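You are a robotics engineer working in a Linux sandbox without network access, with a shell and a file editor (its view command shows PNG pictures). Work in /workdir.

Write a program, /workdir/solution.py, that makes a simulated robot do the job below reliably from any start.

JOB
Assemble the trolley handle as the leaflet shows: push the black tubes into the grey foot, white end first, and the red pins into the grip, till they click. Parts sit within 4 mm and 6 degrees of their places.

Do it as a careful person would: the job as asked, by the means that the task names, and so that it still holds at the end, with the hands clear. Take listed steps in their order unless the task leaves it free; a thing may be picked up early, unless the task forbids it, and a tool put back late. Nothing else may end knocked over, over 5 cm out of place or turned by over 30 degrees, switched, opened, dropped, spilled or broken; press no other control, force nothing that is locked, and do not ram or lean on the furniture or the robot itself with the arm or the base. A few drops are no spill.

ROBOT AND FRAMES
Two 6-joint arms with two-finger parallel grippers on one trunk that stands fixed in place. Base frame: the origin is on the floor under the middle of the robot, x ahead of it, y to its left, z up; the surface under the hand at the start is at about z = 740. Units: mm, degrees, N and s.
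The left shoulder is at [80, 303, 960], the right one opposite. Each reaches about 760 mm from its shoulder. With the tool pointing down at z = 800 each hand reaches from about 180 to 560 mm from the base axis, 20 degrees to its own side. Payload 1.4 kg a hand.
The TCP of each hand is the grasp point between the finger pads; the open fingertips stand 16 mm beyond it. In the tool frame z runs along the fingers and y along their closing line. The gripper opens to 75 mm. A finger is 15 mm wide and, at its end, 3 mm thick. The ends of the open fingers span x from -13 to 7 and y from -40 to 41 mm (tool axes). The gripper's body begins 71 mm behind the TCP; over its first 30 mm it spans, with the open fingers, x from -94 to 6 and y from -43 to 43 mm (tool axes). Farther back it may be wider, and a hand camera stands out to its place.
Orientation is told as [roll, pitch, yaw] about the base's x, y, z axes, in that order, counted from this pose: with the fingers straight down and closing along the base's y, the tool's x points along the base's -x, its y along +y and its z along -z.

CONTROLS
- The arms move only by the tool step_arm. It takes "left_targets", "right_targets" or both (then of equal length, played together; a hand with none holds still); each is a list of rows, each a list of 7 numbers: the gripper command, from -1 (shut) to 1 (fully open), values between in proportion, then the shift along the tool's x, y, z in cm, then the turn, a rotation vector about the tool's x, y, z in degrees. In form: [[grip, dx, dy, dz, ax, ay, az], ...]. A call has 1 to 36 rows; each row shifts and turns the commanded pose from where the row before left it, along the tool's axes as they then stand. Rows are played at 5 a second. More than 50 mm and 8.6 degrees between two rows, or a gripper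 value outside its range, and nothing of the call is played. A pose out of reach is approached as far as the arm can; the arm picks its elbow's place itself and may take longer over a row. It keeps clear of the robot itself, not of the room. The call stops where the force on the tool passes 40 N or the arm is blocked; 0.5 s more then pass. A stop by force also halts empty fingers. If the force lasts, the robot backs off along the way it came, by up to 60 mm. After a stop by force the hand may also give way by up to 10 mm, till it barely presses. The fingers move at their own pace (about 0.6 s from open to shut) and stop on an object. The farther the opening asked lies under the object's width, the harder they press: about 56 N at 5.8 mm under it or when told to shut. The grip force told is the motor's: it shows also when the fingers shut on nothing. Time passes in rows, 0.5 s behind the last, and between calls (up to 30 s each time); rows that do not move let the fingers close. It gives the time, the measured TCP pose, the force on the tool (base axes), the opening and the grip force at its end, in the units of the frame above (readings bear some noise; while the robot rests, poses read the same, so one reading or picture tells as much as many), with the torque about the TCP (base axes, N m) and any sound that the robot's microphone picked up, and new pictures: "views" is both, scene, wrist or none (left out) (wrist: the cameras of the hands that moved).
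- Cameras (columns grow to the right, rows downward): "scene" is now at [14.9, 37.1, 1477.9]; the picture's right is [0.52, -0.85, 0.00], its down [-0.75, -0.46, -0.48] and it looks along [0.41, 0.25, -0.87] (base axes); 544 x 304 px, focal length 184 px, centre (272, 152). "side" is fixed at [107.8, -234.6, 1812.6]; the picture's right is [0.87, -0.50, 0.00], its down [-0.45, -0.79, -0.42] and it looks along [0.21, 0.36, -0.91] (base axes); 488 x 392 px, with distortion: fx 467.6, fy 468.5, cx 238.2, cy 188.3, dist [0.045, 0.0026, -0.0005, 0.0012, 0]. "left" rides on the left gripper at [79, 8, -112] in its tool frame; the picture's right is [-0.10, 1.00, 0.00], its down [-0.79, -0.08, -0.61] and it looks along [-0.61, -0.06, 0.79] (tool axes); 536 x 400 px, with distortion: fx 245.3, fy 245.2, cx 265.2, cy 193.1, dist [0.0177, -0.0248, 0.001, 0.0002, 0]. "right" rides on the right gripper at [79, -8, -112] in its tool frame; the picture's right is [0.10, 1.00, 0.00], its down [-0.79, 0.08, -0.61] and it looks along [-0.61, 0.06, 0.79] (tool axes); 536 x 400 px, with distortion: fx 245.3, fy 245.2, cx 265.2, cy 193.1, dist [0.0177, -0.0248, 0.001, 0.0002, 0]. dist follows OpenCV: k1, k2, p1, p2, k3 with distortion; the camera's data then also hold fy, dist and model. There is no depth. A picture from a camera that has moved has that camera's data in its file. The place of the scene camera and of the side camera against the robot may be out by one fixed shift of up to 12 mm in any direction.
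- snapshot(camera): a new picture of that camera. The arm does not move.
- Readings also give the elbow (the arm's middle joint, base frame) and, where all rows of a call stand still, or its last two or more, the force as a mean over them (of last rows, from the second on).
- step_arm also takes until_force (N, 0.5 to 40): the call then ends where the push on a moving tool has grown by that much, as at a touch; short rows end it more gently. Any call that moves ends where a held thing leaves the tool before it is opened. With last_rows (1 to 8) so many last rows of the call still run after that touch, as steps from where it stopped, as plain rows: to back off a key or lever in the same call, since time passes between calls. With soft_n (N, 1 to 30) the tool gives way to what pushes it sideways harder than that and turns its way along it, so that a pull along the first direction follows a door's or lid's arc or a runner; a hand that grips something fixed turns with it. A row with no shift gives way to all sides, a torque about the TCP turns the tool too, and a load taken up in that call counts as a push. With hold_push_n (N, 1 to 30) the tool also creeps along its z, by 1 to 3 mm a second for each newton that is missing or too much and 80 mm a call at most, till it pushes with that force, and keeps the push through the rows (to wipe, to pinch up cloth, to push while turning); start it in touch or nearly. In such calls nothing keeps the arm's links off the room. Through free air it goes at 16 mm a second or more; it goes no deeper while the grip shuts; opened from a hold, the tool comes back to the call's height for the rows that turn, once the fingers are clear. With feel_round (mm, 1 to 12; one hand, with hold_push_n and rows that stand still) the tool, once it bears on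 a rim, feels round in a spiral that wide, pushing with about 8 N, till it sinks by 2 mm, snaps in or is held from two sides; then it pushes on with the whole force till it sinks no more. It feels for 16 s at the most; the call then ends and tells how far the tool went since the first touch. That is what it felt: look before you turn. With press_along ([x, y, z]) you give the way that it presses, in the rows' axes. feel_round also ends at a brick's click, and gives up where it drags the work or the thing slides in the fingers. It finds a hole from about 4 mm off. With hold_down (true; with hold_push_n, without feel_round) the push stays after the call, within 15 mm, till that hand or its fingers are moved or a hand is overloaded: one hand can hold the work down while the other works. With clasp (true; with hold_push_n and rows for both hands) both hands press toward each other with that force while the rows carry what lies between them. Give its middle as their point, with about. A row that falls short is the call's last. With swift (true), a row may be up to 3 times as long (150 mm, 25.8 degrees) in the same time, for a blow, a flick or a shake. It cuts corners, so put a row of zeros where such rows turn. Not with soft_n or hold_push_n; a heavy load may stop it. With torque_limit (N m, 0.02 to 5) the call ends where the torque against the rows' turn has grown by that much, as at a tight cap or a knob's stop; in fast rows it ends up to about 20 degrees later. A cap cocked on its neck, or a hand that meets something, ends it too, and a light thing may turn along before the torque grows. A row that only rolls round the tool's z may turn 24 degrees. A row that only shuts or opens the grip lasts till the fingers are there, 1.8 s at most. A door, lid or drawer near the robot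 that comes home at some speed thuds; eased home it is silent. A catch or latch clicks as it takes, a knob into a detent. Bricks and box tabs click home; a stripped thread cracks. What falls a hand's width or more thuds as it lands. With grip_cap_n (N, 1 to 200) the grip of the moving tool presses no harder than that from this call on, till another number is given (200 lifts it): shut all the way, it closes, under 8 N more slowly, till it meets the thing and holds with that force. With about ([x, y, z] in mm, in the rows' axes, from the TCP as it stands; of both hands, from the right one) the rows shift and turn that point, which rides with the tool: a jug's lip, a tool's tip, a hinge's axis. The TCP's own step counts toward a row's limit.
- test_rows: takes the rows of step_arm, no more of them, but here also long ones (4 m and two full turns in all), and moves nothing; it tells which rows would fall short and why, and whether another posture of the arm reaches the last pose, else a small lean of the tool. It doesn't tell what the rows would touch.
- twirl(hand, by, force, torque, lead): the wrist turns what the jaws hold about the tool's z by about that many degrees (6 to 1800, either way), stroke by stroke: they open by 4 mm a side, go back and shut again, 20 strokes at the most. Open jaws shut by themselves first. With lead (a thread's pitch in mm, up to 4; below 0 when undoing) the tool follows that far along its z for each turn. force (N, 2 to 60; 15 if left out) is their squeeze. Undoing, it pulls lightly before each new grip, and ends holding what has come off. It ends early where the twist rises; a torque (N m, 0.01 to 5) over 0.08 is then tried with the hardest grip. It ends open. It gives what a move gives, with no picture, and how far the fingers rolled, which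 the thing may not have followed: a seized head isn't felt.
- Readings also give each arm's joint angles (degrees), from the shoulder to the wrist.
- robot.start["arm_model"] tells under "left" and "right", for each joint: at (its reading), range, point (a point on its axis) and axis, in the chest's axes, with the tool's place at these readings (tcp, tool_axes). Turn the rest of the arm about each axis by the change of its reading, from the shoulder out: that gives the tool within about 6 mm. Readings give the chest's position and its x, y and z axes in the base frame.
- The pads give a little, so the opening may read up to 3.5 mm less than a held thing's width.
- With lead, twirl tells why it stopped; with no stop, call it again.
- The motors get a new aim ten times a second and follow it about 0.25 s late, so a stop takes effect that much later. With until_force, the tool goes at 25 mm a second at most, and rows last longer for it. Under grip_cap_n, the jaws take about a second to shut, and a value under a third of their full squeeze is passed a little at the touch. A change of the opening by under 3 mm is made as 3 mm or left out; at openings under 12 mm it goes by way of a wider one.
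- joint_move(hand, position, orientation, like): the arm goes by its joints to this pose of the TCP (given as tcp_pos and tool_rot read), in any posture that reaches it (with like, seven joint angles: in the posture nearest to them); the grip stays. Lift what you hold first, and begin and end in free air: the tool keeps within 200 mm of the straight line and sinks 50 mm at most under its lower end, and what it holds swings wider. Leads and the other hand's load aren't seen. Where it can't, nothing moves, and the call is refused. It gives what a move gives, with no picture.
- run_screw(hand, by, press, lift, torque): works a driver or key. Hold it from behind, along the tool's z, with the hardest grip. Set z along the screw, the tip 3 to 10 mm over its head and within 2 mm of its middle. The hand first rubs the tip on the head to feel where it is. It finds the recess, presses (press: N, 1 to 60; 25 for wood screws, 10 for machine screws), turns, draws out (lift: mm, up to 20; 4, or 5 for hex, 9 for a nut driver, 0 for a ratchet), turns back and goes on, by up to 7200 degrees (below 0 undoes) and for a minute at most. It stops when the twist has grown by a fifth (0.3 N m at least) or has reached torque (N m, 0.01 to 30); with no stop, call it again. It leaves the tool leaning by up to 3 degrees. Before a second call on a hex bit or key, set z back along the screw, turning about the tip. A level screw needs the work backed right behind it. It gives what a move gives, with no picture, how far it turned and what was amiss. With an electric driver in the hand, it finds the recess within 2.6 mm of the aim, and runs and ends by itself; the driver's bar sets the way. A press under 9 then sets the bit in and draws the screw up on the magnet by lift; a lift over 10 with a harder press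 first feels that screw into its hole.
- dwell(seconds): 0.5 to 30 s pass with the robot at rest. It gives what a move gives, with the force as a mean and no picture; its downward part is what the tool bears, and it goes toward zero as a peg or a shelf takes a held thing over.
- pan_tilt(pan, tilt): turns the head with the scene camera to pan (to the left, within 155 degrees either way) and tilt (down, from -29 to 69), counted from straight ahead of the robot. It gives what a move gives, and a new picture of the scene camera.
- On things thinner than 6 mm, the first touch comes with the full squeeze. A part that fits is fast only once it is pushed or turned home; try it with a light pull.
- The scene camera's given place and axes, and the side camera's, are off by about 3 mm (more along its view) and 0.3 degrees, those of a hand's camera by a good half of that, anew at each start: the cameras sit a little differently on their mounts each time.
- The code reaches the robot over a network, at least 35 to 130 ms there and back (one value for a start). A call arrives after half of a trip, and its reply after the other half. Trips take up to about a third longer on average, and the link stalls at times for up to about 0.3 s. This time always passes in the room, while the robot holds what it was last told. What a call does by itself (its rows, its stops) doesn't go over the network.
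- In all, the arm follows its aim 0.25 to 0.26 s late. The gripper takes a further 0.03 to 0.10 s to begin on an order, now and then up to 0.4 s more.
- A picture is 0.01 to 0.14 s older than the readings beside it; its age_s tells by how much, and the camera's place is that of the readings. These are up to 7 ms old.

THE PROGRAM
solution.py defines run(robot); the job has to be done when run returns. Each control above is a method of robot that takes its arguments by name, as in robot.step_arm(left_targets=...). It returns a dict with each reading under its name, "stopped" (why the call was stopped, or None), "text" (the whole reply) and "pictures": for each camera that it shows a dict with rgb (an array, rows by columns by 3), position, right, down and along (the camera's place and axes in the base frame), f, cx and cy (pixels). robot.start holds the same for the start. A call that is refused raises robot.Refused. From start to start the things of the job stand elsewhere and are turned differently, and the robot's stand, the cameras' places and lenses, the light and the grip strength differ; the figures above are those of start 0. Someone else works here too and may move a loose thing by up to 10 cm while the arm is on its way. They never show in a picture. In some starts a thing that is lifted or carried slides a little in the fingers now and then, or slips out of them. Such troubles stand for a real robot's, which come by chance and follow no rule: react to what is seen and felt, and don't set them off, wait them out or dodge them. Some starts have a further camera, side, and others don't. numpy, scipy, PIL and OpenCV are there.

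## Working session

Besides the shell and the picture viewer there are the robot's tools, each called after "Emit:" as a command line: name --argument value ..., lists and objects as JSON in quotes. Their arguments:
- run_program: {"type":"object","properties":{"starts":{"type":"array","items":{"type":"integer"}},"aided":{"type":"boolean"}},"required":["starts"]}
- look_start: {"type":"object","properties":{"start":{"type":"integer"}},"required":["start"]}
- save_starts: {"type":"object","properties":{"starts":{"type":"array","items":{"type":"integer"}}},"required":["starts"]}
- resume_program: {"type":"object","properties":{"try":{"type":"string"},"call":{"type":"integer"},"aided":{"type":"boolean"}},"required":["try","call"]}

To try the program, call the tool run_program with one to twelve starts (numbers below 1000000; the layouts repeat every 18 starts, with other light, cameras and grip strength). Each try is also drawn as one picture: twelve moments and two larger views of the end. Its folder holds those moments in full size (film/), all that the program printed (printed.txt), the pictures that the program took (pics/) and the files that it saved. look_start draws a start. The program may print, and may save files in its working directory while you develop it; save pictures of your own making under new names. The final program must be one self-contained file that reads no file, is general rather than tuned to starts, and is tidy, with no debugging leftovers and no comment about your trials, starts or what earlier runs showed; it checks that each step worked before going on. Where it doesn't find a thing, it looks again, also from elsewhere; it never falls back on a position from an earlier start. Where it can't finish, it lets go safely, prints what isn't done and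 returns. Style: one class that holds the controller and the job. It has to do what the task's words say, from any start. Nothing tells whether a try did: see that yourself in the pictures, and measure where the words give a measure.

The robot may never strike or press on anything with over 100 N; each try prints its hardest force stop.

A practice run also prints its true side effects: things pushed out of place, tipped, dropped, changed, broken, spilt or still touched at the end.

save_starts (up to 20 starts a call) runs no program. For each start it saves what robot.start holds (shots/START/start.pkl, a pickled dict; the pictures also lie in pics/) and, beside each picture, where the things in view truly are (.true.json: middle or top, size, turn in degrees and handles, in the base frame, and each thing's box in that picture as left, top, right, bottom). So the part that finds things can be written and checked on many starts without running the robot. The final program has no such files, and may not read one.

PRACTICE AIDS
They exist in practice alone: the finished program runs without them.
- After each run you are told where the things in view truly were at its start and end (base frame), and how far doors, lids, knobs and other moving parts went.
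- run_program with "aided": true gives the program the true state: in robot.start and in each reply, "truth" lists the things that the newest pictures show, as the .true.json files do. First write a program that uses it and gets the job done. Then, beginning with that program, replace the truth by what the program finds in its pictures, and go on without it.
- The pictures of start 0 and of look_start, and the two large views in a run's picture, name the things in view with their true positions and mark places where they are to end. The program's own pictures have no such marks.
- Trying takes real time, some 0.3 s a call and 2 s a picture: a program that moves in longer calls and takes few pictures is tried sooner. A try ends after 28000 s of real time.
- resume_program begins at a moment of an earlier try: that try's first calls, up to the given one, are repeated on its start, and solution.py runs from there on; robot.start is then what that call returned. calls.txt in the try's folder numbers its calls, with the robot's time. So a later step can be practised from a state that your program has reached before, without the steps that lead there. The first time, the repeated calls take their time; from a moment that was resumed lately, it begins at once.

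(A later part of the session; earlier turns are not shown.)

```bash
cd /workdir && cat src/a_geo.py src/b_shapes.py
```

```text
"""Two-handed assembly of the trolley handle.

Lengths are in mm, angles in degrees, forces in N. Poses are 4 x 4 transforms; a twist is a shift and a rotation vector.
"""
from types import SimpleNamespace as NS

import cv2
import numpy as np
from scipy.spatial import ConvexHull
from scipy.spatial.transform import Rotation

TABLE = 740.0
HANDS = ('left', 'right')
SIDE = {'left': 1.0, 'right': -1.0}
OTHER = {'left': 'right', 'right': 'left'}
DOWN = np.diag([-1.0, 1.0, -1.0, 1.0])


# ---------------------------------------------------------------- geometry

def shift(x=0.0, y=0.0, z=0.0):
    T = np.eye(4)
    T[:3, 3] = x, y, z
    return T


def turn(axis, degrees):
    c, s = np.cos(np.radians(degrees)), np.sin(np.radians(degrees))
    i, j = {'x': (1, 2), 'y': (2, 0), 'z': (0, 1)}[axis]
    T = np.eye(4)
    T[i, i] = T[j, j] = c
    T[i, j], T[j, i] = -s, s
    return T


def inv(T):
    out = np.eye(4)
    out[:3, :3] = T[:3, :3].T
    out[:3, 3] = -T[:3, :3].T @ T[:3, 3]
    return out


def apply(T, points):
    return np.asarray(points, float) @ T[:3, :3].T + T[:3, 3]


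def from_twist(v):
    T = shift(*v[:3])
    T[:3, :3] = cv2.Rodrigues(np.radians(np.asarray(v[3:], float)))[0]
    return T


def to_twist(T):
    return np.r_[T[:3, 3], np.degrees(Rotation.from_matrix(T[:3, :3]).as_rotvec())]


def adjoint(T):
    """Carries a twist of the frame at T over to the frame that T is given in."""
    A = np.zeros((6, 6))
    A[:3, :3] = A[3:, 3:] = T[:3, :3]
    A[:3, 3:] = np.radians(np.cross(T[:3, 3], T[:3, :3].T).T)
    return A


def flat(x, y, z, yaw):
    return shift(x, y, z) @ turn('z', yaw)


def yaw_of(T):
    return np.degrees(np.arctan2(-T[0, 1], T[1, 1]))


def wrap(angle, period=360.0):
    return (angle + period / 2) % period - period / 2


def pointing(x, y, z, yaw=0.0, tilt=0.0):
    """A tool pose with the fingers down, turned by yaw and then tipped forward by tilt."""
    return flat(x, y, z, yaw) @ turn('y', -tilt) @ DOWN


# ---------------------------------------------------------------- arms

JOINT_LOW = np.array([-100.0, -60.0, 6.0, -83.0, 8.0, -112.0])
JOINT_HIGH = np.array([100.0, 112.0, 169.0, 83.0, 172.0, 112.0])
JOINT_SPRING = np.radians([80.0, 80.0, 80.0, 10.0, 10.0, 10.0])
LINK_MASSES = ((1, (0, 0, 130), 1.3), (2, (-55, 0, 120), 1.0), (3, (0, 0, 40), 0.45), (4, (0, 0, 0), 0.35), (5, (0, 0, 70), 0.7))


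def arm_base(hand):
    return shift(60, 300 * SIDE[hand], 959.65)


def joint_frames(hand, q):
    """Frames behind each of the six joints, then that of the TCP."""
    s = SIDE[hand]
    steps = (arm_base(hand) @ turn('z', -s * q[0]), shift(20.1, 0, 0) @ turn('y', q[1]),
             shift(0, 0, 264) @ turn('y', q[2]), shift(-60, 0, 244.9) @ turn('y', q[3]),
             shift(0, 0, 73.6) @ turn('x', -s * (q[4] - 90)), turn('z', -s * q[5]), shift(44.05, 0, 166.5))
    frames = [steps[0]]
    for step in steps[1:]:
        frames.append(frames[-1] @ step)
    return frames


def forward(hand, q):
    return joint_frames(hand, q)[-1]


def jacobian(hand, frames):
    """Base-frame shift of the TCP and turn of the tool for one radian of each joint."""
    s = SIDE[hand]
    axes = np.array([f[:3, k] * g for f, k, g in zip(frames, (2, 1, 1, 1, 0, 2), (-s, 1, 1, 1, -s, -s))])
    levers = frames[-1][:3, 3] - np.array([f[:3, 3] for f in frames[:6]])
    return np.vstack([np.cross(axes, levers).T, axes.T])


def joint_torques(hand, frames, point, force):
    """What a force at a point puts on each joint, in N m."""
    return jacobian(hand, frames).T @ np.r_[force, np.cross(point - frames[-1][:3, 3], force)] / 1000


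def own_weight(hand, frames):
    return sum(joint_torques(hand, frames, apply(frames[k], middle), (0, 0, -9.81 * mass)) * (np.arange(6) <= k)
               for k, middle, mass in LINK_MASSES)


def inverse(hand, T):
    """Joint angles for a TCP pose, and the degrees left to the nearest limit (negative: out of reach)."""
    s = SIDE[hand]
    w = T[:3, 3] - T[:3, :3] @ (44.05, 0, 166.5) - (60, 300 * s, 959.65)
    swing = np.degrees(np.arctan2(w[1], w[0]))
    R = turn('z', -swing)[:3, :3] @ T[:3, :3]
    pitch = np.arctan2(R[0, 2], R[2, 2]) % (2 * np.pi)
    lean = -np.arcsin(np.clip(R[1, 2], -1, 1))
    roll = np.arctan2(R[1, 0], R[1, 1])
    r = np.hypot(w[0], w[1]) - 20.1 - 73.6 * np.sin(pitch)
    z = w[2] - 73.6 * np.cos(pitch)
    fore, crook = np.hypot(60, 244.9), np.arctan2(60, 244.9)
    c = (r * r + z * z - 264 ** 2 - fore ** 2) / (2 * 264 * fore)
    bend = np.arccos(np.clip(c, -1, 1))
    upper = np.arctan2(r, z) - np.arctan2(fore * np.sin(bend), 264 + fore * np.cos(bend))
    q = np.degrees([0, upper, bend + crook, pitch - upper - bend - crook, np.pi / 2 - s * lean, -s * roll])
    q[0] = -s * swing
    spare = min((q - JOINT_LOW).min(), (JOINT_HIGH - q).min(), np.degrees(bend) - 12 - 100 * max(c - 1, 0))
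    return q, spare


def read_pose(reply, hand):
    T = shift(*reply[hand + '_tcp_pos'])
    T[:3, :3] = Rotation.from_euler('xyz', reply[hand + '_tool_rot'], degrees=True).as_matrix()
    return T @ DOWN


# ---------------------------------------------------------------- shapes
# A part's frame has its origin in the part's middle, x across the handle, y toward the foot's closed back and z up.
# A pin's y runs from its head to its tip.

SOCKET = 65.0


def block(xs, ys, zs):
    return np.array([(x, y, z) for x in xs for y in ys for z in zs], float)


def sleeve(x, outer, bore):
    """Four walls round a rectangular bore along y; outer and bore list (y, half width, half height)."""
    rings = list(outer) + list(bore)
    walls = [[(x + s * a, y, e * b) for y, a, b in rings for s in (-1, 1)] for e in (-1, 1)]
    walls += [[(x + e * a, y, s * b) for y, a, b in rings for s in (-1, 1)] for e in (-1, 1)]
    return [np.array(w, float) for w in walls]


def turned(*rings):
    """A round solid along y; rings list (y, radius)."""
    a = np.arange(24) * np.pi / 12
    return np.vstack([np.c_[r * np.cos(a), np.full(24, y), r * np.sin(a)] for y, r in rings])


def rounded(half, y0, y1, height, r):
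    ways = [(np.cos(a) * np.cos(e), np.sin(a) * np.cos(e), np.sin(e)) for a in np.radians([0, 30, 60, 90]) for e in np.radians([0, 30, 60])]
    corner = np.array(ways + [(0, 0, 1)]) * r + (half - r, (y1 - y0) / 2 - r, height - r)
    return np.vstack([corner * signs for signs in block((-1, 1), (-1, 1), (-1, 1))]) + (0, (y0 + y1) / 2, 0)


def web(y0, y1, height):
    half, wall = SOCKET - 16.8, 2.0
    solids = [block((-half, half), ys, zs) for ys, zs in
              (((y0, y0 + wall), (-height, height)), ((y1 - wall, y1), (-height, height)), ((y0 + wall, y1 - wall), (-1, 1)))]
    return solids + [block((x - wall / 2, x + wall / 2), (y0 + wall, y1 - wall), (-height, height)) for x in (-24, 0, 24)]


def hole_rim(x, y, z, radius):
    a = np.arange(17) * np.pi / 8
    points = np.c_[x + radius * np.cos(a), y + radius * np.sin(a), np.full(17, z)]
    return [(p, q, (0, 0, 1)) for p, q in zip(points, points[1:])]


def faces_of(solids):
    """The planes that bound some convex solids, and where each solid's planes begin in that list."""
    planes = [np.unique(np.round(ConvexHull(s).equations, 6), axis=0) for s in solids]
    return NS(planes=np.vstack(planes).astype(np.float32), starts=np.cumsum([0] + [len(p) for p in planes[:-1]]), solids=solids)


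def distance_to(body, points):
    """Roughly how far each point lies outside the nearest solid (negative: inside)."""
    d = np.asarray(points, np.float32) @ body.planes[:, :3].T + body.planes[:, 3]
    return np.maximum.reduceat(d, body.starts, 1).min(1)


def ray_hits(body, eye, points, reach, grow=0.0):
    """Whether the line from the eye toward each point meets a solid within `reach` times the way to the point."""
    normals = body.planes[:, :3]
    gap = (grow - normals @ eye - body.planes[:, 3]).astype(np.float32)
    rate = (points - eye).astype(np.float32) @ normals.T
    t = gap / np.where(np.abs(rate) < 1e-6, 1e-6, rate)
    enter = np.maximum.reduceat(np.where(rate <= -1e-6, t, 0), body.starts, 1)
    leave = np.minimum.reduceat(np.where(rate <= -1e-6, np.inf, t), body.starts, 1)
    return ((enter < leave) & (enter < np.reshape(reach, (-1, 1)))).any(1)


def make_shape(solids, marks=(), boxes=(), rest=0.0, colour='dark', pitch=2.5):
    """Points along every true edge of a union of convex solids, with the faces that meet there.

    marks are lines drawn on faces, boxes the footprint as (x0, x1, y0, y1), rest the height of the middle over the table.
    """
    edges = [(np.array(a, float), np.array(b, float), n, n, 1) for a, b, n in marks]
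    for points in solids:
        hull = ConvexHull(points)
        for i, near in enumerate(hull.neighbors):
            for j in near[near > i]:
                n, m = hull.equations[i, :3], hull.equations[j, :3]
                if n @ m < 0.9995:
                    a, b = np.intersect1d(hull.simplices[i], hull.simplices[j])
                    edges.append((points[a], points[b], n, m, 0))
    rows = []
    for a, b, n, m, drawn in edges:
        length = np.linalg.norm(b - a)
        count = int(np.ceil(length / pitch))
        rows += [np.r_[a + (b - a) * (i + 0.5) / count, (b - a) / length, n, m, length / count, drawn] for i in range(count)]
    rows = np.array(rows)
    body = faces_of(solids)
    point, along, n, drawn = rows[:, :3], rows[:, 3:6], rows[:, 6:9], rows[:, 13] > 0
    around = (np.arange(24) + 0.5) * np.pi / 12
    filled = sum(distance_to(body, point + 0.2 * (np.cos(a) * n + np.sin(a) * np.cross(along, n))) < 0 for a in around)
    smooth = ((n * rows[:, 9:12]).sum(1) > 0.8) & ~drawn
    keep = drawn | (filled < 21) & ((filled != 12) | smooth)
    bulk = [block(b[:2], b[2:], (-rest, rest)) for b in boxes] if boxes and colour != 'red' else solids
    return NS(point=point[keep], along=along[keep], faces=rows[keep, 6:12].reshape(-1, 2, 3), length=rows[keep, 12], drawn=drawn[keep],
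              smooth=smooth[keep], hollow=(filled > 12)[keep] & ~drawn[keep], body=body, bulk=faces_of(bulk),
              boxes=boxes, rest=rest, colour=colour)


def part_shapes():
    foot = [rounded(88, 9.5, 20, 13, 2.3)] + web(-14.3, 9.5, 12)
    bezel = web(-15, 10.5, 11)
    arc = np.radians(np.arange(0, 91, 15))
    corners = [(s * (65.4 + 15 * np.cos(a)), -24 - 15 * np.sin(a), z) for s in (-1, 1) for a in arc for z in (-13, 13)]
    grip = [np.vstack([corners, block((-80.4, 80.4), [-9.2], (-13, 13))])]
    for x in (-SOCKET, SOCKET):
        foot += sleeve(x, [(-20, 16.8, 13), (9.5, 16.8, 13)], [(-20, 15.3, 11.4), (-17, 13.3, 9.3), (9.5, 13.3, 9.3)])
        bezel += sleeve(x, [(-5.6, 16.8, 13), (15, 16.8, 13)], [(15, 15.3, 11.4), (12, 13.3, 9.3), (-5.6, 13.3, 9.3)])
        bezel += sleeve(x, [(-5.6, 18.8, 13), (-15, 18.8, 13)], [(-15, 12.8, 8.8), (-12, 10.8, 6.85), (-5.6, 10.8, 6.85)])
        grip += sleeve(x, [(-9.2, 15.4, 13), (39, 15.4, 13)], [(39, 12.8, 8.8), (36, 10.8, 6.85), (-9.2, 10.8, 6.85)])
    outer = sleeve(0, [(-115, 13, 9), (105, 13, 9)], [(-115, 11.5, 7.5), (105, 11.5, 7.5)])
    outer.append(np.vstack([block((-13, 13), (105, 111), (-9, 9)), block((-11.5, 11.5), [115], (-7.5, 7.5))]))
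    seam = [((-13, 105, 9), (13, 105, 9), (0, 0, 1))] + [((13 * s, 105, -9), (13 * s, 105, 9), (s, 0, 0)) for s in (-1, 1)]
    inner = sleeve(0, [(-135, 10.5, 6.5), (135, 10.5, 6.5)], [(-135, 9.3, 5.3), (135, 9.3, 5.3)])
    pin = [turned((-15.5, 7.5), (-6, 7.5)), turned((-6, 3), (12.5, 3), (15.5, 1.7))]
    return dict(
        foot=make_shape(foot, (), [(-88, 88, 9.5, 20), (-81.8, 81.8, -14.3, 9.5), (-81.8, -48.2, -20, -14.3), (48.2, 81.8, -20, -14.3)], 13),
        bezel=make_shape(bezel, (), [(-83, 83, -15, 10.5), (-81.8, -48.2, 10.5, 15), (48.2, 81.8, 10.5, 15)], 13),
        grip=make_shape(grip, hole_rim(-SOCKET, 24.5, 13, 3.6) + hole_rim(SOCKET, 24.5, 13, 3.6),
                        [(-79, 79, -39, -9.2), (-80.4, -49.6, -25, 39), (49.6, 80.4, -25, 39)], 13),
        outer=make_shape(outer, seam, [(-13, 13, -115, 115)], 9),
        inner=make_shape(inner, hole_rim(0, -120.5, 6.5, 3.6) + hole_rim(0, 120.5, 6.5, 3.6), [(-10.5, 10.5, -135, 135)], 6.5, 'silver'),
        pin=make_shape(pin, (), [(-7.5, 7.5, -15.5, -6), (-3, 3, -6, 15)], 7.5, 'red', 1.2),
        block=make_shape([block((-48, 48), (-22, 22), (-10, 10))], (), [(-48, 48, -22, 22)], 10, 'wood'))


def finger_solids(width):
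    solids = []
    for s in (-1, 1):
        cuts = [block((6, far), (s * width / 2, s * (width / 2 + thick)), [z])
                for z, far, thick in ((16, -6, 3), (-9, -24, 9), (-48, -60, 25), (-56, -92, 26), (-69, -92, 26))]
        solids += [np.vstack(cuts[0:2]), np.vstack(cuts[1:3]), np.vstack(cuts[2:5])]
    return solids


def hand_solids(width):
    """Fingers, body and motor of a hand in the tool's frame."""
    return finger_solids(width) + [block((-94, 5), (-46, 46), (-101, -62)), block((-75, -13), (-31, 31), (-205, -101))]


def arm_solids(hand, q):
    """Upper arm, forearm, wrist and hand camera in the base frame."""
    frames = joint_frames(hand, q)
    links = ((1, block((-32, 32), (-42, 42), (-35, 295))), (2, block((-98, 40), (-48, 48), (-40, 70))),
             (2, block((-95, -25), (-38, 38), (0, 280))), (3, block((-36, 36), (-42, 42), (-36, 108))),
             (6, block((62, 96), (-22, 22), (-140, -100))), (6, block((-15, 80), (-16, 16), (-150, -122))))
    return [apply(frames[k], solid) for k, solid in links]


BASE_PLATE = block((-300, 152), (-375, 375), (895, 922))
```

```bash
cd /workdir && cat src/c_vision.py
```

```text
# ---------------------------------------------------------------- pictures

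GAMMA = 2.2
CELL = 2.5
GRID = np.stack(np.meshgrid(np.arange(40, 900, CELL), np.arange(-760, 760, CELL), indexing='ij'), -1)


def cell_of(points):
    cells = np.round((np.asarray(points)[..., :2] - GRID[0, 0]) / CELL).astype(int)
    return np.clip(cells[..., 0], 0, GRID.shape[0] - 1), np.clip(cells[..., 1], 0, GRID.shape[1] - 1)


def ramp(value, start, end):
    return np.clip((value - start) / (end - start), 0, 1).astype(np.float32)


def make_view(picture):
    pose = shift(*picture['position'])
    u, _, v = np.linalg.svd(np.c_[picture['right'], picture['down'], picture['along']])
    pose[:3, :3] = u @ v
    rgb = picture['rgb'].astype(np.float32)
    return NS(rgb=rgb, pose=pose, size=np.array(rgb.shape[1::-1]), maps={}, dist=np.asarray(picture.get('dist', np.zeros(5)), float),
              focal=np.array([picture['f'], picture.get('fy', picture['f'])]), centre=np.array([picture['cx'], picture['cy']]) - 0.5)


def read_colours(view, bare):
    """Sort the pixels by colour, against the mat's as it shows where the table is expected to be bare."""
    soft = cv2.GaussianBlur(view.rgb, (0, 0), 0.6)
    logs = np.log(soft + 8)
    blue, red, light = logs[..., 2] - logs[..., 0], logs[..., 0] - logs[..., 1], logs.mean(2)
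    lit = light > np.log(45)
    sample = bare & lit if (bare & lit).sum() > 500 else lit
    sample = sample & (blue >= np.percentile(blue[sample], 40))
    blue, light = blue - np.median(blue[sample]), light - np.median(light[sample])
    grey = (blue < -0.15) & (light > -1.2)
    depth = np.clip(-np.median(blue[grey]), 0.25, 0.6) if grey.sum() > 500 else 0.35
    red = red - (np.median(red[grey]) if grey.sum() > 500 else 0)
    plain = ((np.abs(blue) < 0.2 * depth) & (np.abs(light) < 0.45)).astype(np.float32)
    near = cv2.blur(np.dstack([light * plain, plain]), (41, 41))
    view.light = light - near[..., 0] / (near[..., 1] + 0.05)
    view.warmth = -blue / depth
    view.mat = ramp(np.maximum(1.6 * view.warmth, 0) + 1.25 * np.abs(view.light), 0.9, 0.45)
    view.red = ramp(red, 0.08, 0.4) * ramp(view.warmth * depth - red, depth + 0.15, depth)
    view.shades = np.dstack([view.rgb.mean(2), 0.7 * (soft[..., 2] - soft[..., 0]), view.rgb[..., 0] - view.rgb[..., 1]]).astype(np.float32)


def project(view, points):
    """Pixels of points given in the camera's frame."""
    z = np.maximum(points[..., 2], 1.0)
    x, y = points[..., 0] / z, points[..., 1] / z
    r2 = np.minimum(x * x + y * y, 2.6)
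    k1, k2, p1, p2, k3 = view.dist
    radial = 1 + r2 * (k1 + r2 * (k2 + r2 * k3))
    bent = np.stack([x * radial + 2 * p1 * x * y + p2 * (r2 + 2 * x * x), y * radial + p1 * (r2 + 2 * y * y) + 2 * p2 * x * y], -1)
    return bent * view.focal + view.centre


def paint(view, solids, T, canvas=None):
    """Fill the outlines of convex solids whose frame stands at T in the camera's."""
    if canvas is None:
        canvas = np.zeros(view.rgb.shape[:2], np.uint8)
    for solid in solids:
        p = apply(T, solid)
        ahead, behind = p[p[:, 2] > 8], p[p[:, 2] <= 8]
        if len(ahead) and len(behind):
            a, b = np.repeat(ahead, len(behind), 0), np.tile(behind, (len(ahead), 1))
            ahead = np.vstack([ahead, a + (b - a) * ((a[:, 2] - 8) / (a[:, 2] - b[:, 2]))[:, None]])
        if len(ahead):
            cv2.fillConvexPoly(canvas, cv2.convexHull(np.clip(project(view, ahead) * 8, -1e5, 1e5).astype(np.int32)), 1, shift=3)
    return canvas


def grown(mask, radius):
    return cv2.dilate(mask.astype(np.uint8), cv2.getStructuringElement(cv2.MORPH_ELLIPSE, (2 * radius + 1, 2 * radius + 1)))


def lookup(image, pixels):
    out = cv2.remap(image, pixels.reshape(len(pixels), -1, 2).astype(np.float32), None, cv2.INTER_LINEAR, borderValue=0)
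    return out.reshape(pixels.shape[:-1] + image.shape[2:])


def pixel_rates(view, T, points):
    """How the points' pixels move with a twist of their frame."""
    p = apply(T, points)
    lens = np.zeros((len(p), 2, 3))
    lens[:, 0, 0], lens[:, 1, 1] = view.focal[0] / p[:, 2], view.focal[1] / p[:, 2]
    lens[:, :, 2] = -view.focal * p[:, :2] / p[:, 2:] ** 2
    by_shift = lens @ T[:3, :3]
    return np.concatenate([by_shift, np.radians(np.cross(points[:, None], by_shift))], 2)


def visible_edges(view, shape, T, others=()):
    """The edge points that the camera sees of a shape at T; others lists (solids, pose, margin) of what may hide them."""
    eye = inv(T)[:3, 3]
    sight = eye - shape.point
    distance = np.linalg.norm(sight, axis=1)
    facing = np.einsum('nk,njk->nj', sight / distance[:, None], shape.faces)
    rim = (facing[:, 0] * facing[:, 1] < 0) & ~shape.hollow
    p = apply(T, shape.point)
    pixel = project(view, p)
    ok = np.where(shape.smooth, rim, facing.max(1) > np.where(shape.drawn, 0.25, 0.02))
    ok &= (p[:, 2] > 25) & (pixel > 5).all(1) & (pixel < view.size - 6).all(1)
    if shape.colour == 'silver':
        ok &= shape.point[:, 2] > shape.rest - 0.1
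    i = np.flatnonzero(ok)
    for body, pose, margin in others:
        if len(i):
            back = inv(pose)
            i = i[~ray_hits(body, back[:3, 3], apply(back, p[i]), 1 - 1 / distance[i], margin)]
    if len(i):
        i = i[~ray_hits(shape.body, eye, shape.point[i], 1 - 0.6 / distance[i], -0.1)]
    tangent = (project(view, apply(T, shape.point[i] + 0.2 * shape.along[i])) - pixel[i]) / 0.2
    span = np.linalg.norm(tangent, axis=1)
    i, tangent, span = i[span > 0.05], tangent[span > 0.05], span[span > 0.05]
    if len(i) < 6:
        return None
    tangent /= span[:, None]
    normal = np.c_[-tangent[:, 1], tangent[:, 0]]
    across = (np.c_[normal / view.focal, np.zeros(len(i))] * p[i, 2:]) @ T[:3, :3]
    outline = shape.body if shape.colour != 'silver' else faces_of([block(shape.boxes[0][:2], shape.boxes[0][2:], (shape.rest - 0.1, shape.rest))])
    solid = [ray_hits(outline, eye, shape.point[i] + s * 1.2 * across, 9.0) for s in (1, -1)]
    normal[solid[0] & ~solid[1]] *= -1
    return NS(index=i, point=shape.point[i], pixel=pixel[i], normal=normal, tangent=tangent, border=solid[0] != solid[1], length=span * shape.length[i])


def ground_of(view, shape):
    """How much each pixel looks like the ground that this shape stands out from."""
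    return 1 - view.red if shape.colour == 'red' else view.mat


def edge_map(view, shape, blur):
    """Per pixel the slope of the ground and the doubled direction of any edge, both about 1 on a clean edge."""
    key = (shape.colour == 'red', blur)
    if key not in view.maps:
        ground = ground_of(view, shape)
        dx, dy = (cv2.Sobel(view.shades[..., :2], cv2.CV_32F, a, b) / 8 for a, b in ((1, 0), (0, 1)))
        power = (dx * dx + dy * dy).sum(2) + 20
        layers = [cv2.Sobel(ground, cv2.CV_32F, a, b) / 8 for a, b in ((1, 0), (0, 1))]
        layers += [(dx * dx - dy * dy).sum(2) / power / 3, (2 * dx * dy).sum(2) / power / 3]
        view.maps[key] = cv2.GaussianBlur(np.dstack(layers), (0, 0), blur) * np.float32(2.5 * np.hypot(blur, 1))
    return view.maps[key]


def search_pose(view, shape, T, edges, spread):
    """The twist, within a covariance, that lays these edges best on the picture's: sampling from coarse to fine."""
    rng = np.random.default_rng(0)
    weight = edges.length * np.where(edges.border, 1, 0.4)
    k = rng.choice(len(weight), 240, p=weight / weight.sum())
    point, normal = edges.point[k], edges.normal[k]
    wanted = np.c_[normal * edges.border[k, None], 0.5 * (normal[:, 0] ** 2 - normal[:, 1] ** 2), normal.prod(1)].astype(np.float32)
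    rates = pixel_rates(view, T, point)
    across = np.einsum('nk,nkj->nj', normal, rates)
    width = np.sqrt(np.einsum('ni,ij,nj->n', across, spread, across).mean())
    whiten = np.linalg.inv(np.linalg.cholesky(spread))
    best, cloud, count = np.zeros((1, 6)), spread, 2500 if width > 4 else 500
    for blur in [b for b in (6.0, 4.0, 2.5) if b < width / 1.5][:3] + [1.5, 1.0, 1.0]:
        twists = np.vstack([best, best[rng.integers(len(best), size=count)] + rng.multivariate_normal(np.zeros(6), cloud, count)])
        moved = point + twists[:, None, :3] + np.cross(np.radians(twists[:, None, 3:]), point)
        pixels = project(view, apply(T, moved).astype(np.float32))
        score = np.einsum('mnk,nk->m', lookup(edge_map(view, shape, blur), pixels), wanted) / len(k) - 0.004 * ((twists @ whiten.T) ** 2).sum(1)
        order = np.argsort(-score)
        best, count = twists[order[:6]], 500
        cloud = 0.5 * np.cov(twists[order[:25]].T) + 0.001 * spread
    return best[0]


def match_edges(view, shape, edges, reach, crowded):
    """For each edge point the offset to the picture's nearest edge along its normal, and a weight."""
    steps = np.arange(-reach - 2.5, reach + 2.6, 0.5)
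    line = edges.pixel[:, None] + steps[None, :, None] * edges.normal[:, None]
    shades = sum(lookup(view.shades, line + t * edges.tangent[:, None]) for t in (-1.2, 0, 1.2)) / 3
    slope = (shades[:, 7:-3] - shades[:, 3:-7]) / 2
    linear = (np.maximum(shades[..., 0], 1) / 128) ** GAMMA * 64 / GAMMA
    strength, sharp = np.hypot(slope[..., 0], slope[..., 1]), np.hypot(linear[:, 7:-3] - linear[:, 3:-7], 0.5 * slope[..., 1])
    if shape.colour == 'red':
        strength = sharp = np.maximum(-slope[..., 2], 0) * edges.border[:, None]
    steps = steps[5:-5]
    peak = np.zeros(sharp.shape, bool)
    peak[:, 1:-1] = (sharp[:, 1:-1] >= sharp[:, :-2]) & (sharp[:, 1:-1] > sharp[:, 2:])
    trust = peak * (strength > 2) * strength ** 2 / (strength ** 2 + 25)
    rows, k = np.arange(len(trust)), np.clip((trust * np.exp(-(steps / reach) ** 2)).argmax(1), 1, len(steps) - 2)
    a, b, c = (sharp[rows, k + j] for j in (-1, 0, 1))
    offset = np.clip(steps[k] + 0.25 * (a - c) / np.minimum(a - 2 * b + c, -1e-6), -reach, reach)
    gaps = edges.pixel[:, None] - edges.pixel[None]
    aside, ahead = (np.abs(np.einsum('ijk,ik->ij', gaps, way)) for way in (edges.normal, edges.tangent))
    twin = ((aside > 0.3) & (aside < 2.2) & (ahead < edges.length / 2 + 0.5) & (np.abs(edges.normal @ edges.normal.T) > 0.9)).any(1)
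    weight = trust[rows, k] * edges.length * np.where(twin, 0.3 * edges.border, 1) * np.where(crowded, 0.5, 1)
    return offset, weight


def fit_pose(view, shape, T, spread, others, clutter):
    """Refine a shape's pose on the picture's edges. Gives the twist, its information, and how well the outline agrees."""
    twist, prior = np.zeros(6), np.linalg.inv(spread)
    edges = visible_edges(view, shape, T, others)
    if edges is None:
        return None
    across = np.einsum('nk,nkj->nj', edges.normal, pixel_rates(view, T, edges.point))
    if np.einsum('ni,ij,nj->n', across, spread, across).max() > 1:
        twist = search_pose(view, shape, T, edges, spread)
    for reach in (3.0, 2.0, 1.5):
        now = T @ from_twist(twist)
        edges = visible_edges(view, shape, now, others)
        if edges is None:
            return None
        outside = edges.pixel + 3 * edges.normal
        crowded = lookup(clutter, outside) > 0
        offset, weight = match_edges(view, shape, edges, reach, crowded)
        across = np.einsum('nk,nkj->nj', edges.normal, pixel_rates(view, now, edges.point))
        step = np.zeros(6)
        for _ in range(3):
            w = weight / (1 + ((offset - across @ step) / (0.3 * reach)) ** 2) ** 2
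            information = across.T @ (across * w[:, None])
            pull = across.T @ (w * offset) + information @ twist
            step = np.linalg.solve(information + prior, pull) - twist
        twist = twist + step
    clear = edges.border & (~crowded | (shape.colour == 'red'))
    ground = ground_of(view, shape)
    contrast = lookup(ground, outside) - lookup(ground, edges.pixel - 2 * edges.normal)
    met = (weight > 0) & (np.abs(offset - across @ step) < 1)
    seen = edges.length[clear].sum()
    return NS(twist=twist, information=information, pull=pull, seen=seen, length=edges.length.sum(),
              agreement=(edges.length * (met | (contrast > 0.5)))[clear].sum() / max(seen, 1e-6),
              support=(edges.length * met).sum() / edges.length.sum())


def top_view(view, camera, image, height):
    """A picture as it falls on the level plane at some height over the table."""
    points = apply(inv(camera), np.dstack([GRID, np.full(GRID.shape[:2], TABLE + height)]))
    return lookup(image.astype(np.float32), np.where(points[..., 2:] > 20, project(view, points), -9))


def footprint(shape, T, canvas, origin=GRID[0, 0], value=1):
    for box in shape.boxes:
        corners = (apply(T, block(box[:2], box[2:], [0]))[:, :2] - origin) / CELL
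        cv2.fillConvexPoly(canvas, cv2.convexHull(np.round(corners[:, ::-1] * 16).astype(np.int32)), value, shift=4)
    return canvas


def stencil(shape, yaw, ring):
    """Weights of the cells inside a footprint and of those in a band round it."""
    half = int((np.abs(shape.boxes).max() * 1.15 + ring) / CELL) + 2
    cells = np.stack(np.meshgrid(*[np.arange(-half, half + 1) * CELL] * 2, indexing='ij'), -1) @ turn('z', yaw)[:2, :2]
    gap = np.min([np.maximum(np.maximum(b[0] - cells[..., 0], cells[..., 0] - b[1]), np.maximum(b[2] - cells[..., 1], cells[..., 1] - b[3]))
                  for b in shape.boxes], 0)
    inside, band = ramp(gap, 0.5, -2.0), ramp(gap, 0, 2.5) * ramp(gap, ring + 1, ring - 1)
    return inside / inside.sum(), band / band.sum()


def find_shape(view, camera, shape, usable):
    """Where on the table a shape's outline fits the picture best: a list of (score, pose)."""
    wood = ramp(view.warmth, 1.4, 1.9) * (1 - view.red)
    neutral = (1 - view.mat) * (1 - view.red) * (1 - wood)
    solid = {'dark': neutral * np.maximum(ramp(view.light, 0.1, -0.15), 0.3), 'silver': neutral * ramp(view.light, -0.3, 0),
             'red': view.red, 'wood': wood}[shape.colour]
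    heights = {'silver': [2 * shape.rest], 'red': [shape.rest]}.get(shape.colour, [0, 2 * shape.rest])
    known = np.min([top_view(view, camera, usable, h) for h in heights], 0)
    filled = np.min([top_view(view, camera, solid, h) for h in heights], 0) * known
    rows, columns = np.nonzero(cv2.blur(filled, (3, 3)) > 0.3)
    if not len(rows):
        return []
    window = np.s_[max(rows.min() - 20, 0):rows.max() + 20, max(columns.min() - 20, 0):columns.max() + 20]
    around = filled if shape.colour != 'red' else np.maximum(filled, cv2.blur(top_view(view, camera, 1 - view.mat, 0), (25, 25)) * known - 0.25)
    evidence, bare = (filled + 0.3 * (1 - known))[window], (around + 0.15 * (1 - known))[window]
    ring = 4 if shape.colour == 'red' else 8

    def scores(yaw):
        inside, band = stencil(shape, yaw, ring)
        return cv2.filter2D(evidence, -1, inside, borderType=cv2.BORDER_CONSTANT) - cv2.filter2D(bare, -1, band, borderType=cv2.BORDER_CONSTANT)

    mirrored = len(shape.boxes) == 1
    yaws = np.arange(-90, 90, 2.5) if mirrored else np.arange(-180, 180, 15.0 if shape.colour == 'red' else 4.0)
    best, best_yaw = np.full(evidence.shape, -9, np.float32), np.zeros(evidence.shape)
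    for yaw in yaws:
        score = scores(yaw)
        best_yaw[score > best] = yaw
        best = np.maximum(best, score)
    found = []
    for _ in range(5):
        cell = np.unravel_index(best.argmax(), best.shape)
        T = flat(*GRID[window][cell], TABLE + shape.rest, best_yaw[cell])
        found.append((float(best[cell]), T))
        best[grown(footprint(shape, T, np.zeros(best.shape, np.uint8), GRID[window][0, 0]), 6) > 0] = -9
    return found
```

```bash
cd /workdir && cat src/d_state.py src/e_see.py
```

```text
# ---------------------------------------------------------------- the controller and the job

PARTS = ('foot', 'outer 1', 'outer 2', 'bezel', 'inner 1', 'inner 2', 'grip', 'pin 1', 'pin 2')
THINGS = PARTS + ('block',)
JOINT_FRICTION = np.array([0.45, 0.5, 0.5, 0.45, 0.55, 0.2])
JOINT_GIVE = np.array([0.05, 0.05, 0.05, 0.5, 0.5, 0.5])
JOINT_PLAY = np.array([0.06, 0.06, 0.06, 0.12, 0.12, 0.12])
FREE = 1e3


def kind_of(name):
    return name.split()[0]


class Assembler:
    """Keeps one estimate of both arms' errors and of every part's pose, and builds the handle with it."""

    def __init__(self, robot):
        self.robot = robot
        self.reply = robot.start
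        self.shapes = part_shapes()
        self.frames, self.P = {}, np.zeros((0, 0))
        self.command = {hand: read_pose(robot.start, hand) for hand in HANDS}
        self.grip = dict.fromkeys(HANDS, 1.0)
        self.views = {}
        self.mat = self.table = self.obstacles = np.zeros(GRID.shape[:2], np.uint8)
        for hand in HANDS:
            self.add_frame(hand + ' base', None, arm_base(hand), [12, 8, 6, 0.5, 0.8, 0.5])
            arm = self.add_frame(hand, hand + ' base', np.eye(4), np.r_[1, 1, 1, 3.5, 2, 3.5, JOINT_GIVE, JOINT_PLAY])
            arm.errors, arm.q = np.r_[np.zeros(6), JOINT_GIVE, np.zeros(6)], inverse(hand, self.command[hand])[0]
            self.add_frame(hand + ' eye', hand, None, [1.5, 1.5, 1.5, 0.25, 0.25, 0.25])
        for name in THINGS:
            thing = self.add_frame(name, None, None, np.zeros(6))
            thing.shape, thing.seen, thing.missed, thing.facing = self.shapes[kind_of(name)], -1.0, -1.0, 0.0
        self.take(robot.start)

    # ---- the estimate: a tree of frames with one covariance over all their errors

    def add_frame(self, name, parent, T, sigma):
        size, count = len(self.P), len(sigma)
        self.P = np.pad(self.P, (0, count))
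        self.P[size:, size:] = np.diag(np.square(sigma))
        self.frames[name] = NS(parent=parent, T=T, slot=np.arange(size, size + count), rates=np.eye(6))
        return self.frames[name]

    def pose(self, name, within=None):
        T = np.eye(4)
        while name:
            T, name = self.frames[name].T @ T, self.frames[name].parent
        return inv(self.pose(within)) @ T if within else T

    def rates(self, name, within=None):
        """How the frame's own twist, as seen from another frame, depends on all errors."""
        J, T, link = np.zeros((6, len(self.P))), np.eye(4), name
        while link:
            frame = self.frames[link]
            J[:, frame.slot] = adjoint(inv(T)) @ frame.rates
            T, link = frame.T @ T, frame.parent
        return J - adjoint(self.pose(within, name)) @ self.rates(within) if within else J

    def spread(self, name, within=None):
        J = self.rates(name, within)
        return J @ self.P @ J.T

    def fuse(self, J, information, pull):
        gain = self.P @ J.T @ np.linalg.inv(np.eye(len(J)) + information @ J @ self.P @ J.T)
        step = gain @ pull
        self.P = self.P - gain @ information @ J @ self.P
        self.P = (self.P + self.P.T) / 2
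        for name, frame in self.frames.items():
            if name in HANDS:
                frame.errors = frame.errors + step[frame.slot]
                self.pose_arm(name)
            elif frame.T is not None:
                frame.T = frame.T @ from_twist(step[frame.slot])

    def constrain(self, name, within, T, sigma):
        information = np.diag(1 / np.square(sigma, dtype=float))
        self.fuse(self.rates(name, within), information, information @ to_twist(inv(self.pose(name, within)) @ T))

    def loosen(self, name, sigma):
        slot = self.frames[name].slot
        self.P[slot, slot] += np.square(sigma)

    def attach(self, name, parent):
        """Let a thing ride with another frame from now on."""
        frame, change = self.frames[name], np.eye(len(self.P))
        change[frame.slot] = self.rates(name, parent)
        frame.T, frame.parent = self.pose(name, parent), parent
        self.P = change @ self.P @ change.T

    def put(self, name, parent, T, sigma):
        """Forget where a thing was and set it anew."""
        frame = self.frames[name]
        frame.T, frame.parent = T, parent
        self.P[frame.slot] = self.P[:, frame.slot] = 0
        self.loosen(name, sigma)

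    def lay(self, name, T, shift_sigma, turn_sigma):
        shape = self.frames[name].shape
        give = (0.3, 2.5, 0.1) if shape.colour == 'red' else (0.15, 0.1, 0.2)
        self.put(name, None, flat(T[0, 3], T[1, 3], TABLE + shape.rest, yaw_of(T)), [shift_sigma, shift_sigma, *give, turn_sigma])

    def pose_arm(self, hand):
        arm = self.frames[hand]
        offset, give, play = arm.errors.reshape(3, 6)
        arm.true_q = arm.q + offset + give * arm.load + play
        frames = joint_frames(hand, arm.true_q)
        J, back = jacobian(hand, frames), frames[-1][:3, :3].T
        J = np.vstack([np.radians(back @ J[:3]), back @ J[3:]])
        arm.T, arm.rates = inv(arm_base(hand)) @ frames[-1], np.hstack([J, J * arm.load, J])

    def take(self, reply):
        """Bring the estimate up to a reply of the robot."""
        self.reply = reply
        for hand in HANDS:
            arm, read = self.frames[hand], read_pose(reply, hand)
            q = inverse(hand, read)[0]
            kept = np.exp(-np.linalg.norm(q - arm.q) / 20)
            play = arm.slot[12:]
            arm.errors[12:] *= kept
            self.P[play] *= kept
            self.P[:, play] *= kept
            self.P[play, play] += (1 - kept ** 2) * JOINT_PLAY ** 2
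            arm.q, arm.lead, arm.width = q, inverse(hand, self.command[hand])[0] - q, reply[hand + '_gripper_width']
            arm.load = own_weight(hand, joint_frames(hand, q)) - JOINT_SPRING * (arm.lead - np.clip(arm.lead, -JOINT_FRICTION, JOINT_FRICTION))
            self.pose_arm(hand)
            if self.frames[hand + ' eye'].T is None and hand in reply['pictures']:
                self.frames[hand + ' eye'].T = inv(read) @ make_view(reply['pictures'][hand]).pose

    def known(self):
        return [name for name in THINGS if self.frames[name].T is not None]

    def root(self, name):
        while self.frames[name].parent in THINGS:
            name = self.frames[name].parent
        return name

    def members(self, name):
        return [other for other in self.known() if self.root(other) == self.root(name)]

    def holder(self, name):
        return self.frames[self.root(name)].parent

    def loose(self, name):
        return self.frames[name].T is None or self.frames[name].parent is None and len(self.members(name)) == 1

    # ---- seeing

    def robot_solids(self, own=None):
        """The robot as (solids, pose, margin); the arm that carries the camera is not in its view."""
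        solids = [(faces_of([BASE_PLATE]), np.eye(4), 10.0)]
        for hand in HANDS:
            arm = self.frames[hand]
            solids.append((faces_of(hand_solids(arm.width)), self.pose(hand), 1.5 if hand == own else 3.0))
            if hand != own:
                solids.append((faces_of(arm_solids(hand, arm.true_q)), self.pose(hand + ' base') @ inv(arm_base(hand)), 5.0))
        return solids

    def prepare(self, camera_name):
        view = make_view(self.reply['pictures'][camera_name])
        view.hand = camera_name if camera_name in HANDS else None
        view.robot, view.clock = self.robot_solids(view.hand), self.reply['clock']
        back = inv(self.camera(view))
        view.covered = np.zeros(view.rgb.shape[:2], np.uint8)
        for body, T, _ in view.robot:
            paint(view, body.solids, back @ T, view.covered)
        patch = block((280, 560), (-300, 200), [TABLE])
        if self.table.any():
            hull = GRID[tuple(cv2.convexHull(cv2.findNonZero(self.table))[:, 0, ::-1].T)]
            patch = np.c_[hull, np.full(len(hull), TABLE)]
        read_colours(view, (paint(view, [patch], back) > 0) & (view.covered == 0))
        self.views[camera_name] = view
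        return view

    def camera(self, view):
        return self.pose(view.hand + ' eye') if view.hand else view.pose

    def painted(self, view, names):
        canvas, back = view.covered.copy(), inv(self.camera(view))
        for name in names:
            paint(view, self.frames[name].shape.bulk.solids, back @ self.pose(name), canvas)
        return canvas

    def in_the_way(self, view, but=()):
        back = inv(self.camera(view))
        things = [(self.frames[name].shape.bulk, self.pose(name), 0.7) for name in self.known() if name not in but]
        return [(body, back @ T, margin) for body, T, margin in view.robot + things]

    def align_camera(self, view, names):
        """Lay several things on the picture as one, where each alone could be taken for its neighbour."""
        eye, clouds = view.hand + ' eye', []
        anchor = min(names, key=lambda name: np.linalg.norm(self.pose(name, eye)[:3, 3]))
        T = self.pose(anchor, eye)
        for name in names:
            edges = visible_edges(view, self.frames[name].shape, self.pose(name, eye), self.in_the_way(view, [name]))
            if edges is not None:
                clouds.append((apply(self.pose(name, anchor), edges.point), edges.normal, edges.border, edges.length))
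        if not clouds:
            return
        edges = NS(**dict(zip(('point', 'normal', 'border', 'length'), map(np.concatenate, zip(*clouds)))))
        across = np.einsum('nk,nkj->nj', edges.normal, pixel_rates(view, T, edges.point))
        spread = self.spread(anchor, eye) + 0.01 * np.eye(6)
        if edges.length.sum() > 150 and np.einsum('ni,ij,nj->n', across, spread, across).mean() > 9:
            twist = search_pose(view, self.shapes['foot'], T, edges, 1.5 * spread)
            information = across.T @ (across * edges.length[:, None]) / edges.length.sum() / 3
            self.fuse(self.rates(anchor, eye), information, information @ twist)

    def fit(self, view, name, T=None, doubt=np.zeros(6)):
        eye = view.hand + ' eye'
        spread = 2 * self.spread(name, eye) + np.diag(np.square([0.1, 0.1, 0.1, 0.03, 0.03, 0.03]) + np.square(doubt))
        clutter = grown(self.painted(view, [other for other in self.known() if other != name]), 2)
        return fit_pose(view, self.frames[name].shape, self.pose(name, eye) if T is None else T, spread, self.in_the_way(view, [name]), clutter)

    def measure(self, view, name):
        """Fit one thing to a hand's picture and take the result in. Tells whether it agreed, or None where too little shows."""
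        thing, fit = self.frames[name], self.fit(view, name)
        if fit is None or fit.seen < (25 if thing.shape.colour == 'red' else 70):
            return None
        if fit.agreement < 0.8:
            thing.missed = view.clock
            return False
        floor = np.diag(np.square([0.2, 0.2, 0.2, 0.1, 0.2, 0.1]))
        soften = np.linalg.inv(4 * np.eye(6) + fit.information @ floor)
        self.fuse(self.rates(name, view.hand + ' eye'), soften @ fit.information, soften @ fit.pull)
        thing.seen = view.clock
        if self.loose(name) and thing.facing < 3:
            self.check_facing(view, name, fit)
        return True

    def check_facing(self, view, name, fit):
        """Weigh whether a nearly symmetric part lies as thought or turned end for end."""
        thing = self.frames[name]
        T = self.pose(name, view.hand + ' eye') if view.hand else inv(view.pose) @ self.pose(name)
        if kind_of(name) == 'outer':
            for end in (1, -1):
                pixels = project(view, apply(T, block([0], end * np.arange(106, 114.0), [9])))
                if lookup((view.covered == 0).astype(np.float32), pixels).min() > 0.9:
                    thing.facing += end * np.clip(6 * (lookup(view.light, pixels).max() + 0.1), -1, 1) * (2 if view.hand else 0.5)
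        elif kind_of(name) in ('foot', 'bezel') and fit:
            rival = self.fit(view, name, T @ turn('z', 180), [1, 2, 0, 0, 0, 0.5])
            thing.facing += (fit.support - rival.support) * fit.length / 30 if rival else 0
        if thing.facing < -0.2:
            thing.facing = -thing.facing
            self.lay(name, self.pose(name) @ turn('z', 180), 3 if view.hand else 6, 2)

    def study(self, hand, first=()):
        """Take in all that the newest picture of a hand shows."""
        view = self.prepare(hand)
        eye = hand + ' eye'
        near = sorted((np.linalg.norm(self.pose(name, eye)[:3, 3]), name) for name in self.known())
        near = [name for distance, name in near if distance < 520 and name not in first]
        groups = {}
        for name in list(first) + near:
            if kind_of(name) != 'pin':
                groups.setdefault(None if self.loose(name) else self.root(name), []).append(name)
        for names in groups.values():
            if len(names) > 1:
                self.align_camera(view, names)
        for name in sorted(list(first) + near, key=lambda name: kind_of(name) == 'pin'):
            if self.measure(view, name) is False and self.loose(name):
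                self.refind(view, name)
        return view

    def usable(self, view, names):
        """The pixels in which the named things are to be sought: on the table, and not explained by anything else."""
        back = inv(self.camera(view))
        hull = GRID[tuple(cv2.convexHull(cv2.findNonZero(self.table))[:, 0, ::-1].T)]
        off_table = paint(view, [np.c_[hull, np.full(len(hull), TABLE)]], back) == 0
        others = [name for name in self.known() if name not in names and self.frames[name].seen >= self.frames[name].missed]
        return grown(off_table | self.painted(view, others), 4 if view.hand else 1) == 0

    def refind(self, view, name):
        """Seek a loose thing anywhere in a hand's picture; keep its old pose unless the new one is borne out."""
        thing = self.frames[name]
        before = {key: (frame.T, frame.parent) for key, frame in self.frames.items()}, self.P.copy(), thing.facing
        for score, T in find_shape(view, self.camera(view), thing.shape, self.usable(view, [name]))[:2]:
            if score < 0.5:
                break
            if thing.T is not None and len(thing.shape.boxes) == 1 and T[:3, 1] @ thing.T[:3, 1] < 0:
                T = T @ turn('z', 180)
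            self.lay(name, T, 4, 10 if thing.shape.colour == 'red' else 2)
            thing.facing = 0.0
            if self.measure(view, name):
                return True
            (thing.T, thing.parent), self.P, thing.facing = before[0][name], before[1].copy(), before[2]
        return False

    def note_mat(self, view):
        """Add what a picture shows of the mat to the known extent of the table."""
        bare = (view.mat > 0.8) & (np.abs(view.warmth) < 0.3) & (view.covered == 0)
        bare = top_view(view, self.camera(view), cv2.erode(bare.astype(np.uint8), np.ones((3, 3))), 0) > 0.9
        if view.hand:
            bare &= np.linalg.norm(GRID - self.camera(view)[:2, 3], axis=2) < 350
        bare = cv2.morphologyEx(bare.astype(np.uint8), cv2.MORPH_OPEN, np.ones((7, 7)))
        _, labels, stats, _ = cv2.connectedComponentsWithStats(grown(self.mat | bare, 10))
        self.mat = (self.mat | bare) & (labels == 1 + stats[1:, cv2.CC_STAT_AREA].argmax())
        self.table = cv2.fillConvexPoly(np.zeros_like(self.mat), cv2.convexHull(cv2.findNonZero(self.mat)), 1)

    def read_scene(self, names):
        """Set the named things where the head's picture shows them."""
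        view = self.prepare('scene')
        self.note_mat(view)
        usable, found = self.usable(view, names), []
        for kind in {kind_of(name) for name in names}:
            least = 0.2 if kind == 'pin' else 0.52
            found += [(score, kind, T) for score, T in find_shape(view, view.pose, self.shapes[kind], usable) if score > least]
        taken, names = np.zeros_like(self.table), list(names)
        for _, kind, T in sorted(found, key=lambda item: -item[0]):
            area = footprint(self.shapes[kind], T, np.zeros_like(taken))
            name = next((name for name in names if kind_of(name) == kind), None)
            if name and (area & taken).sum() < 0.2 * area.sum():
                names.remove(name)
                taken |= area
                self.lay(name, T, 6, 12 if kind == 'pin' else 2)
                self.frames[name].facing, self.frames[name].seen, self.frames[name].missed = 0.0, -1.0, -1.0
                self.check_facing(view, name, None)
        if not self.obstacles.any():
            strange = top_view(view, view.pose, (view.mat < 0.3) & (grown(self.painted(view, self.known()), 3) == 0), 0) > 0.9
            inner = cv2.erode(self.table, np.ones((5, 5)))
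            self.obstacles = cv2.morphologyEx((strange & inner).astype(np.uint8), cv2.MORPH_OPEN, np.ones((11, 11)))
```

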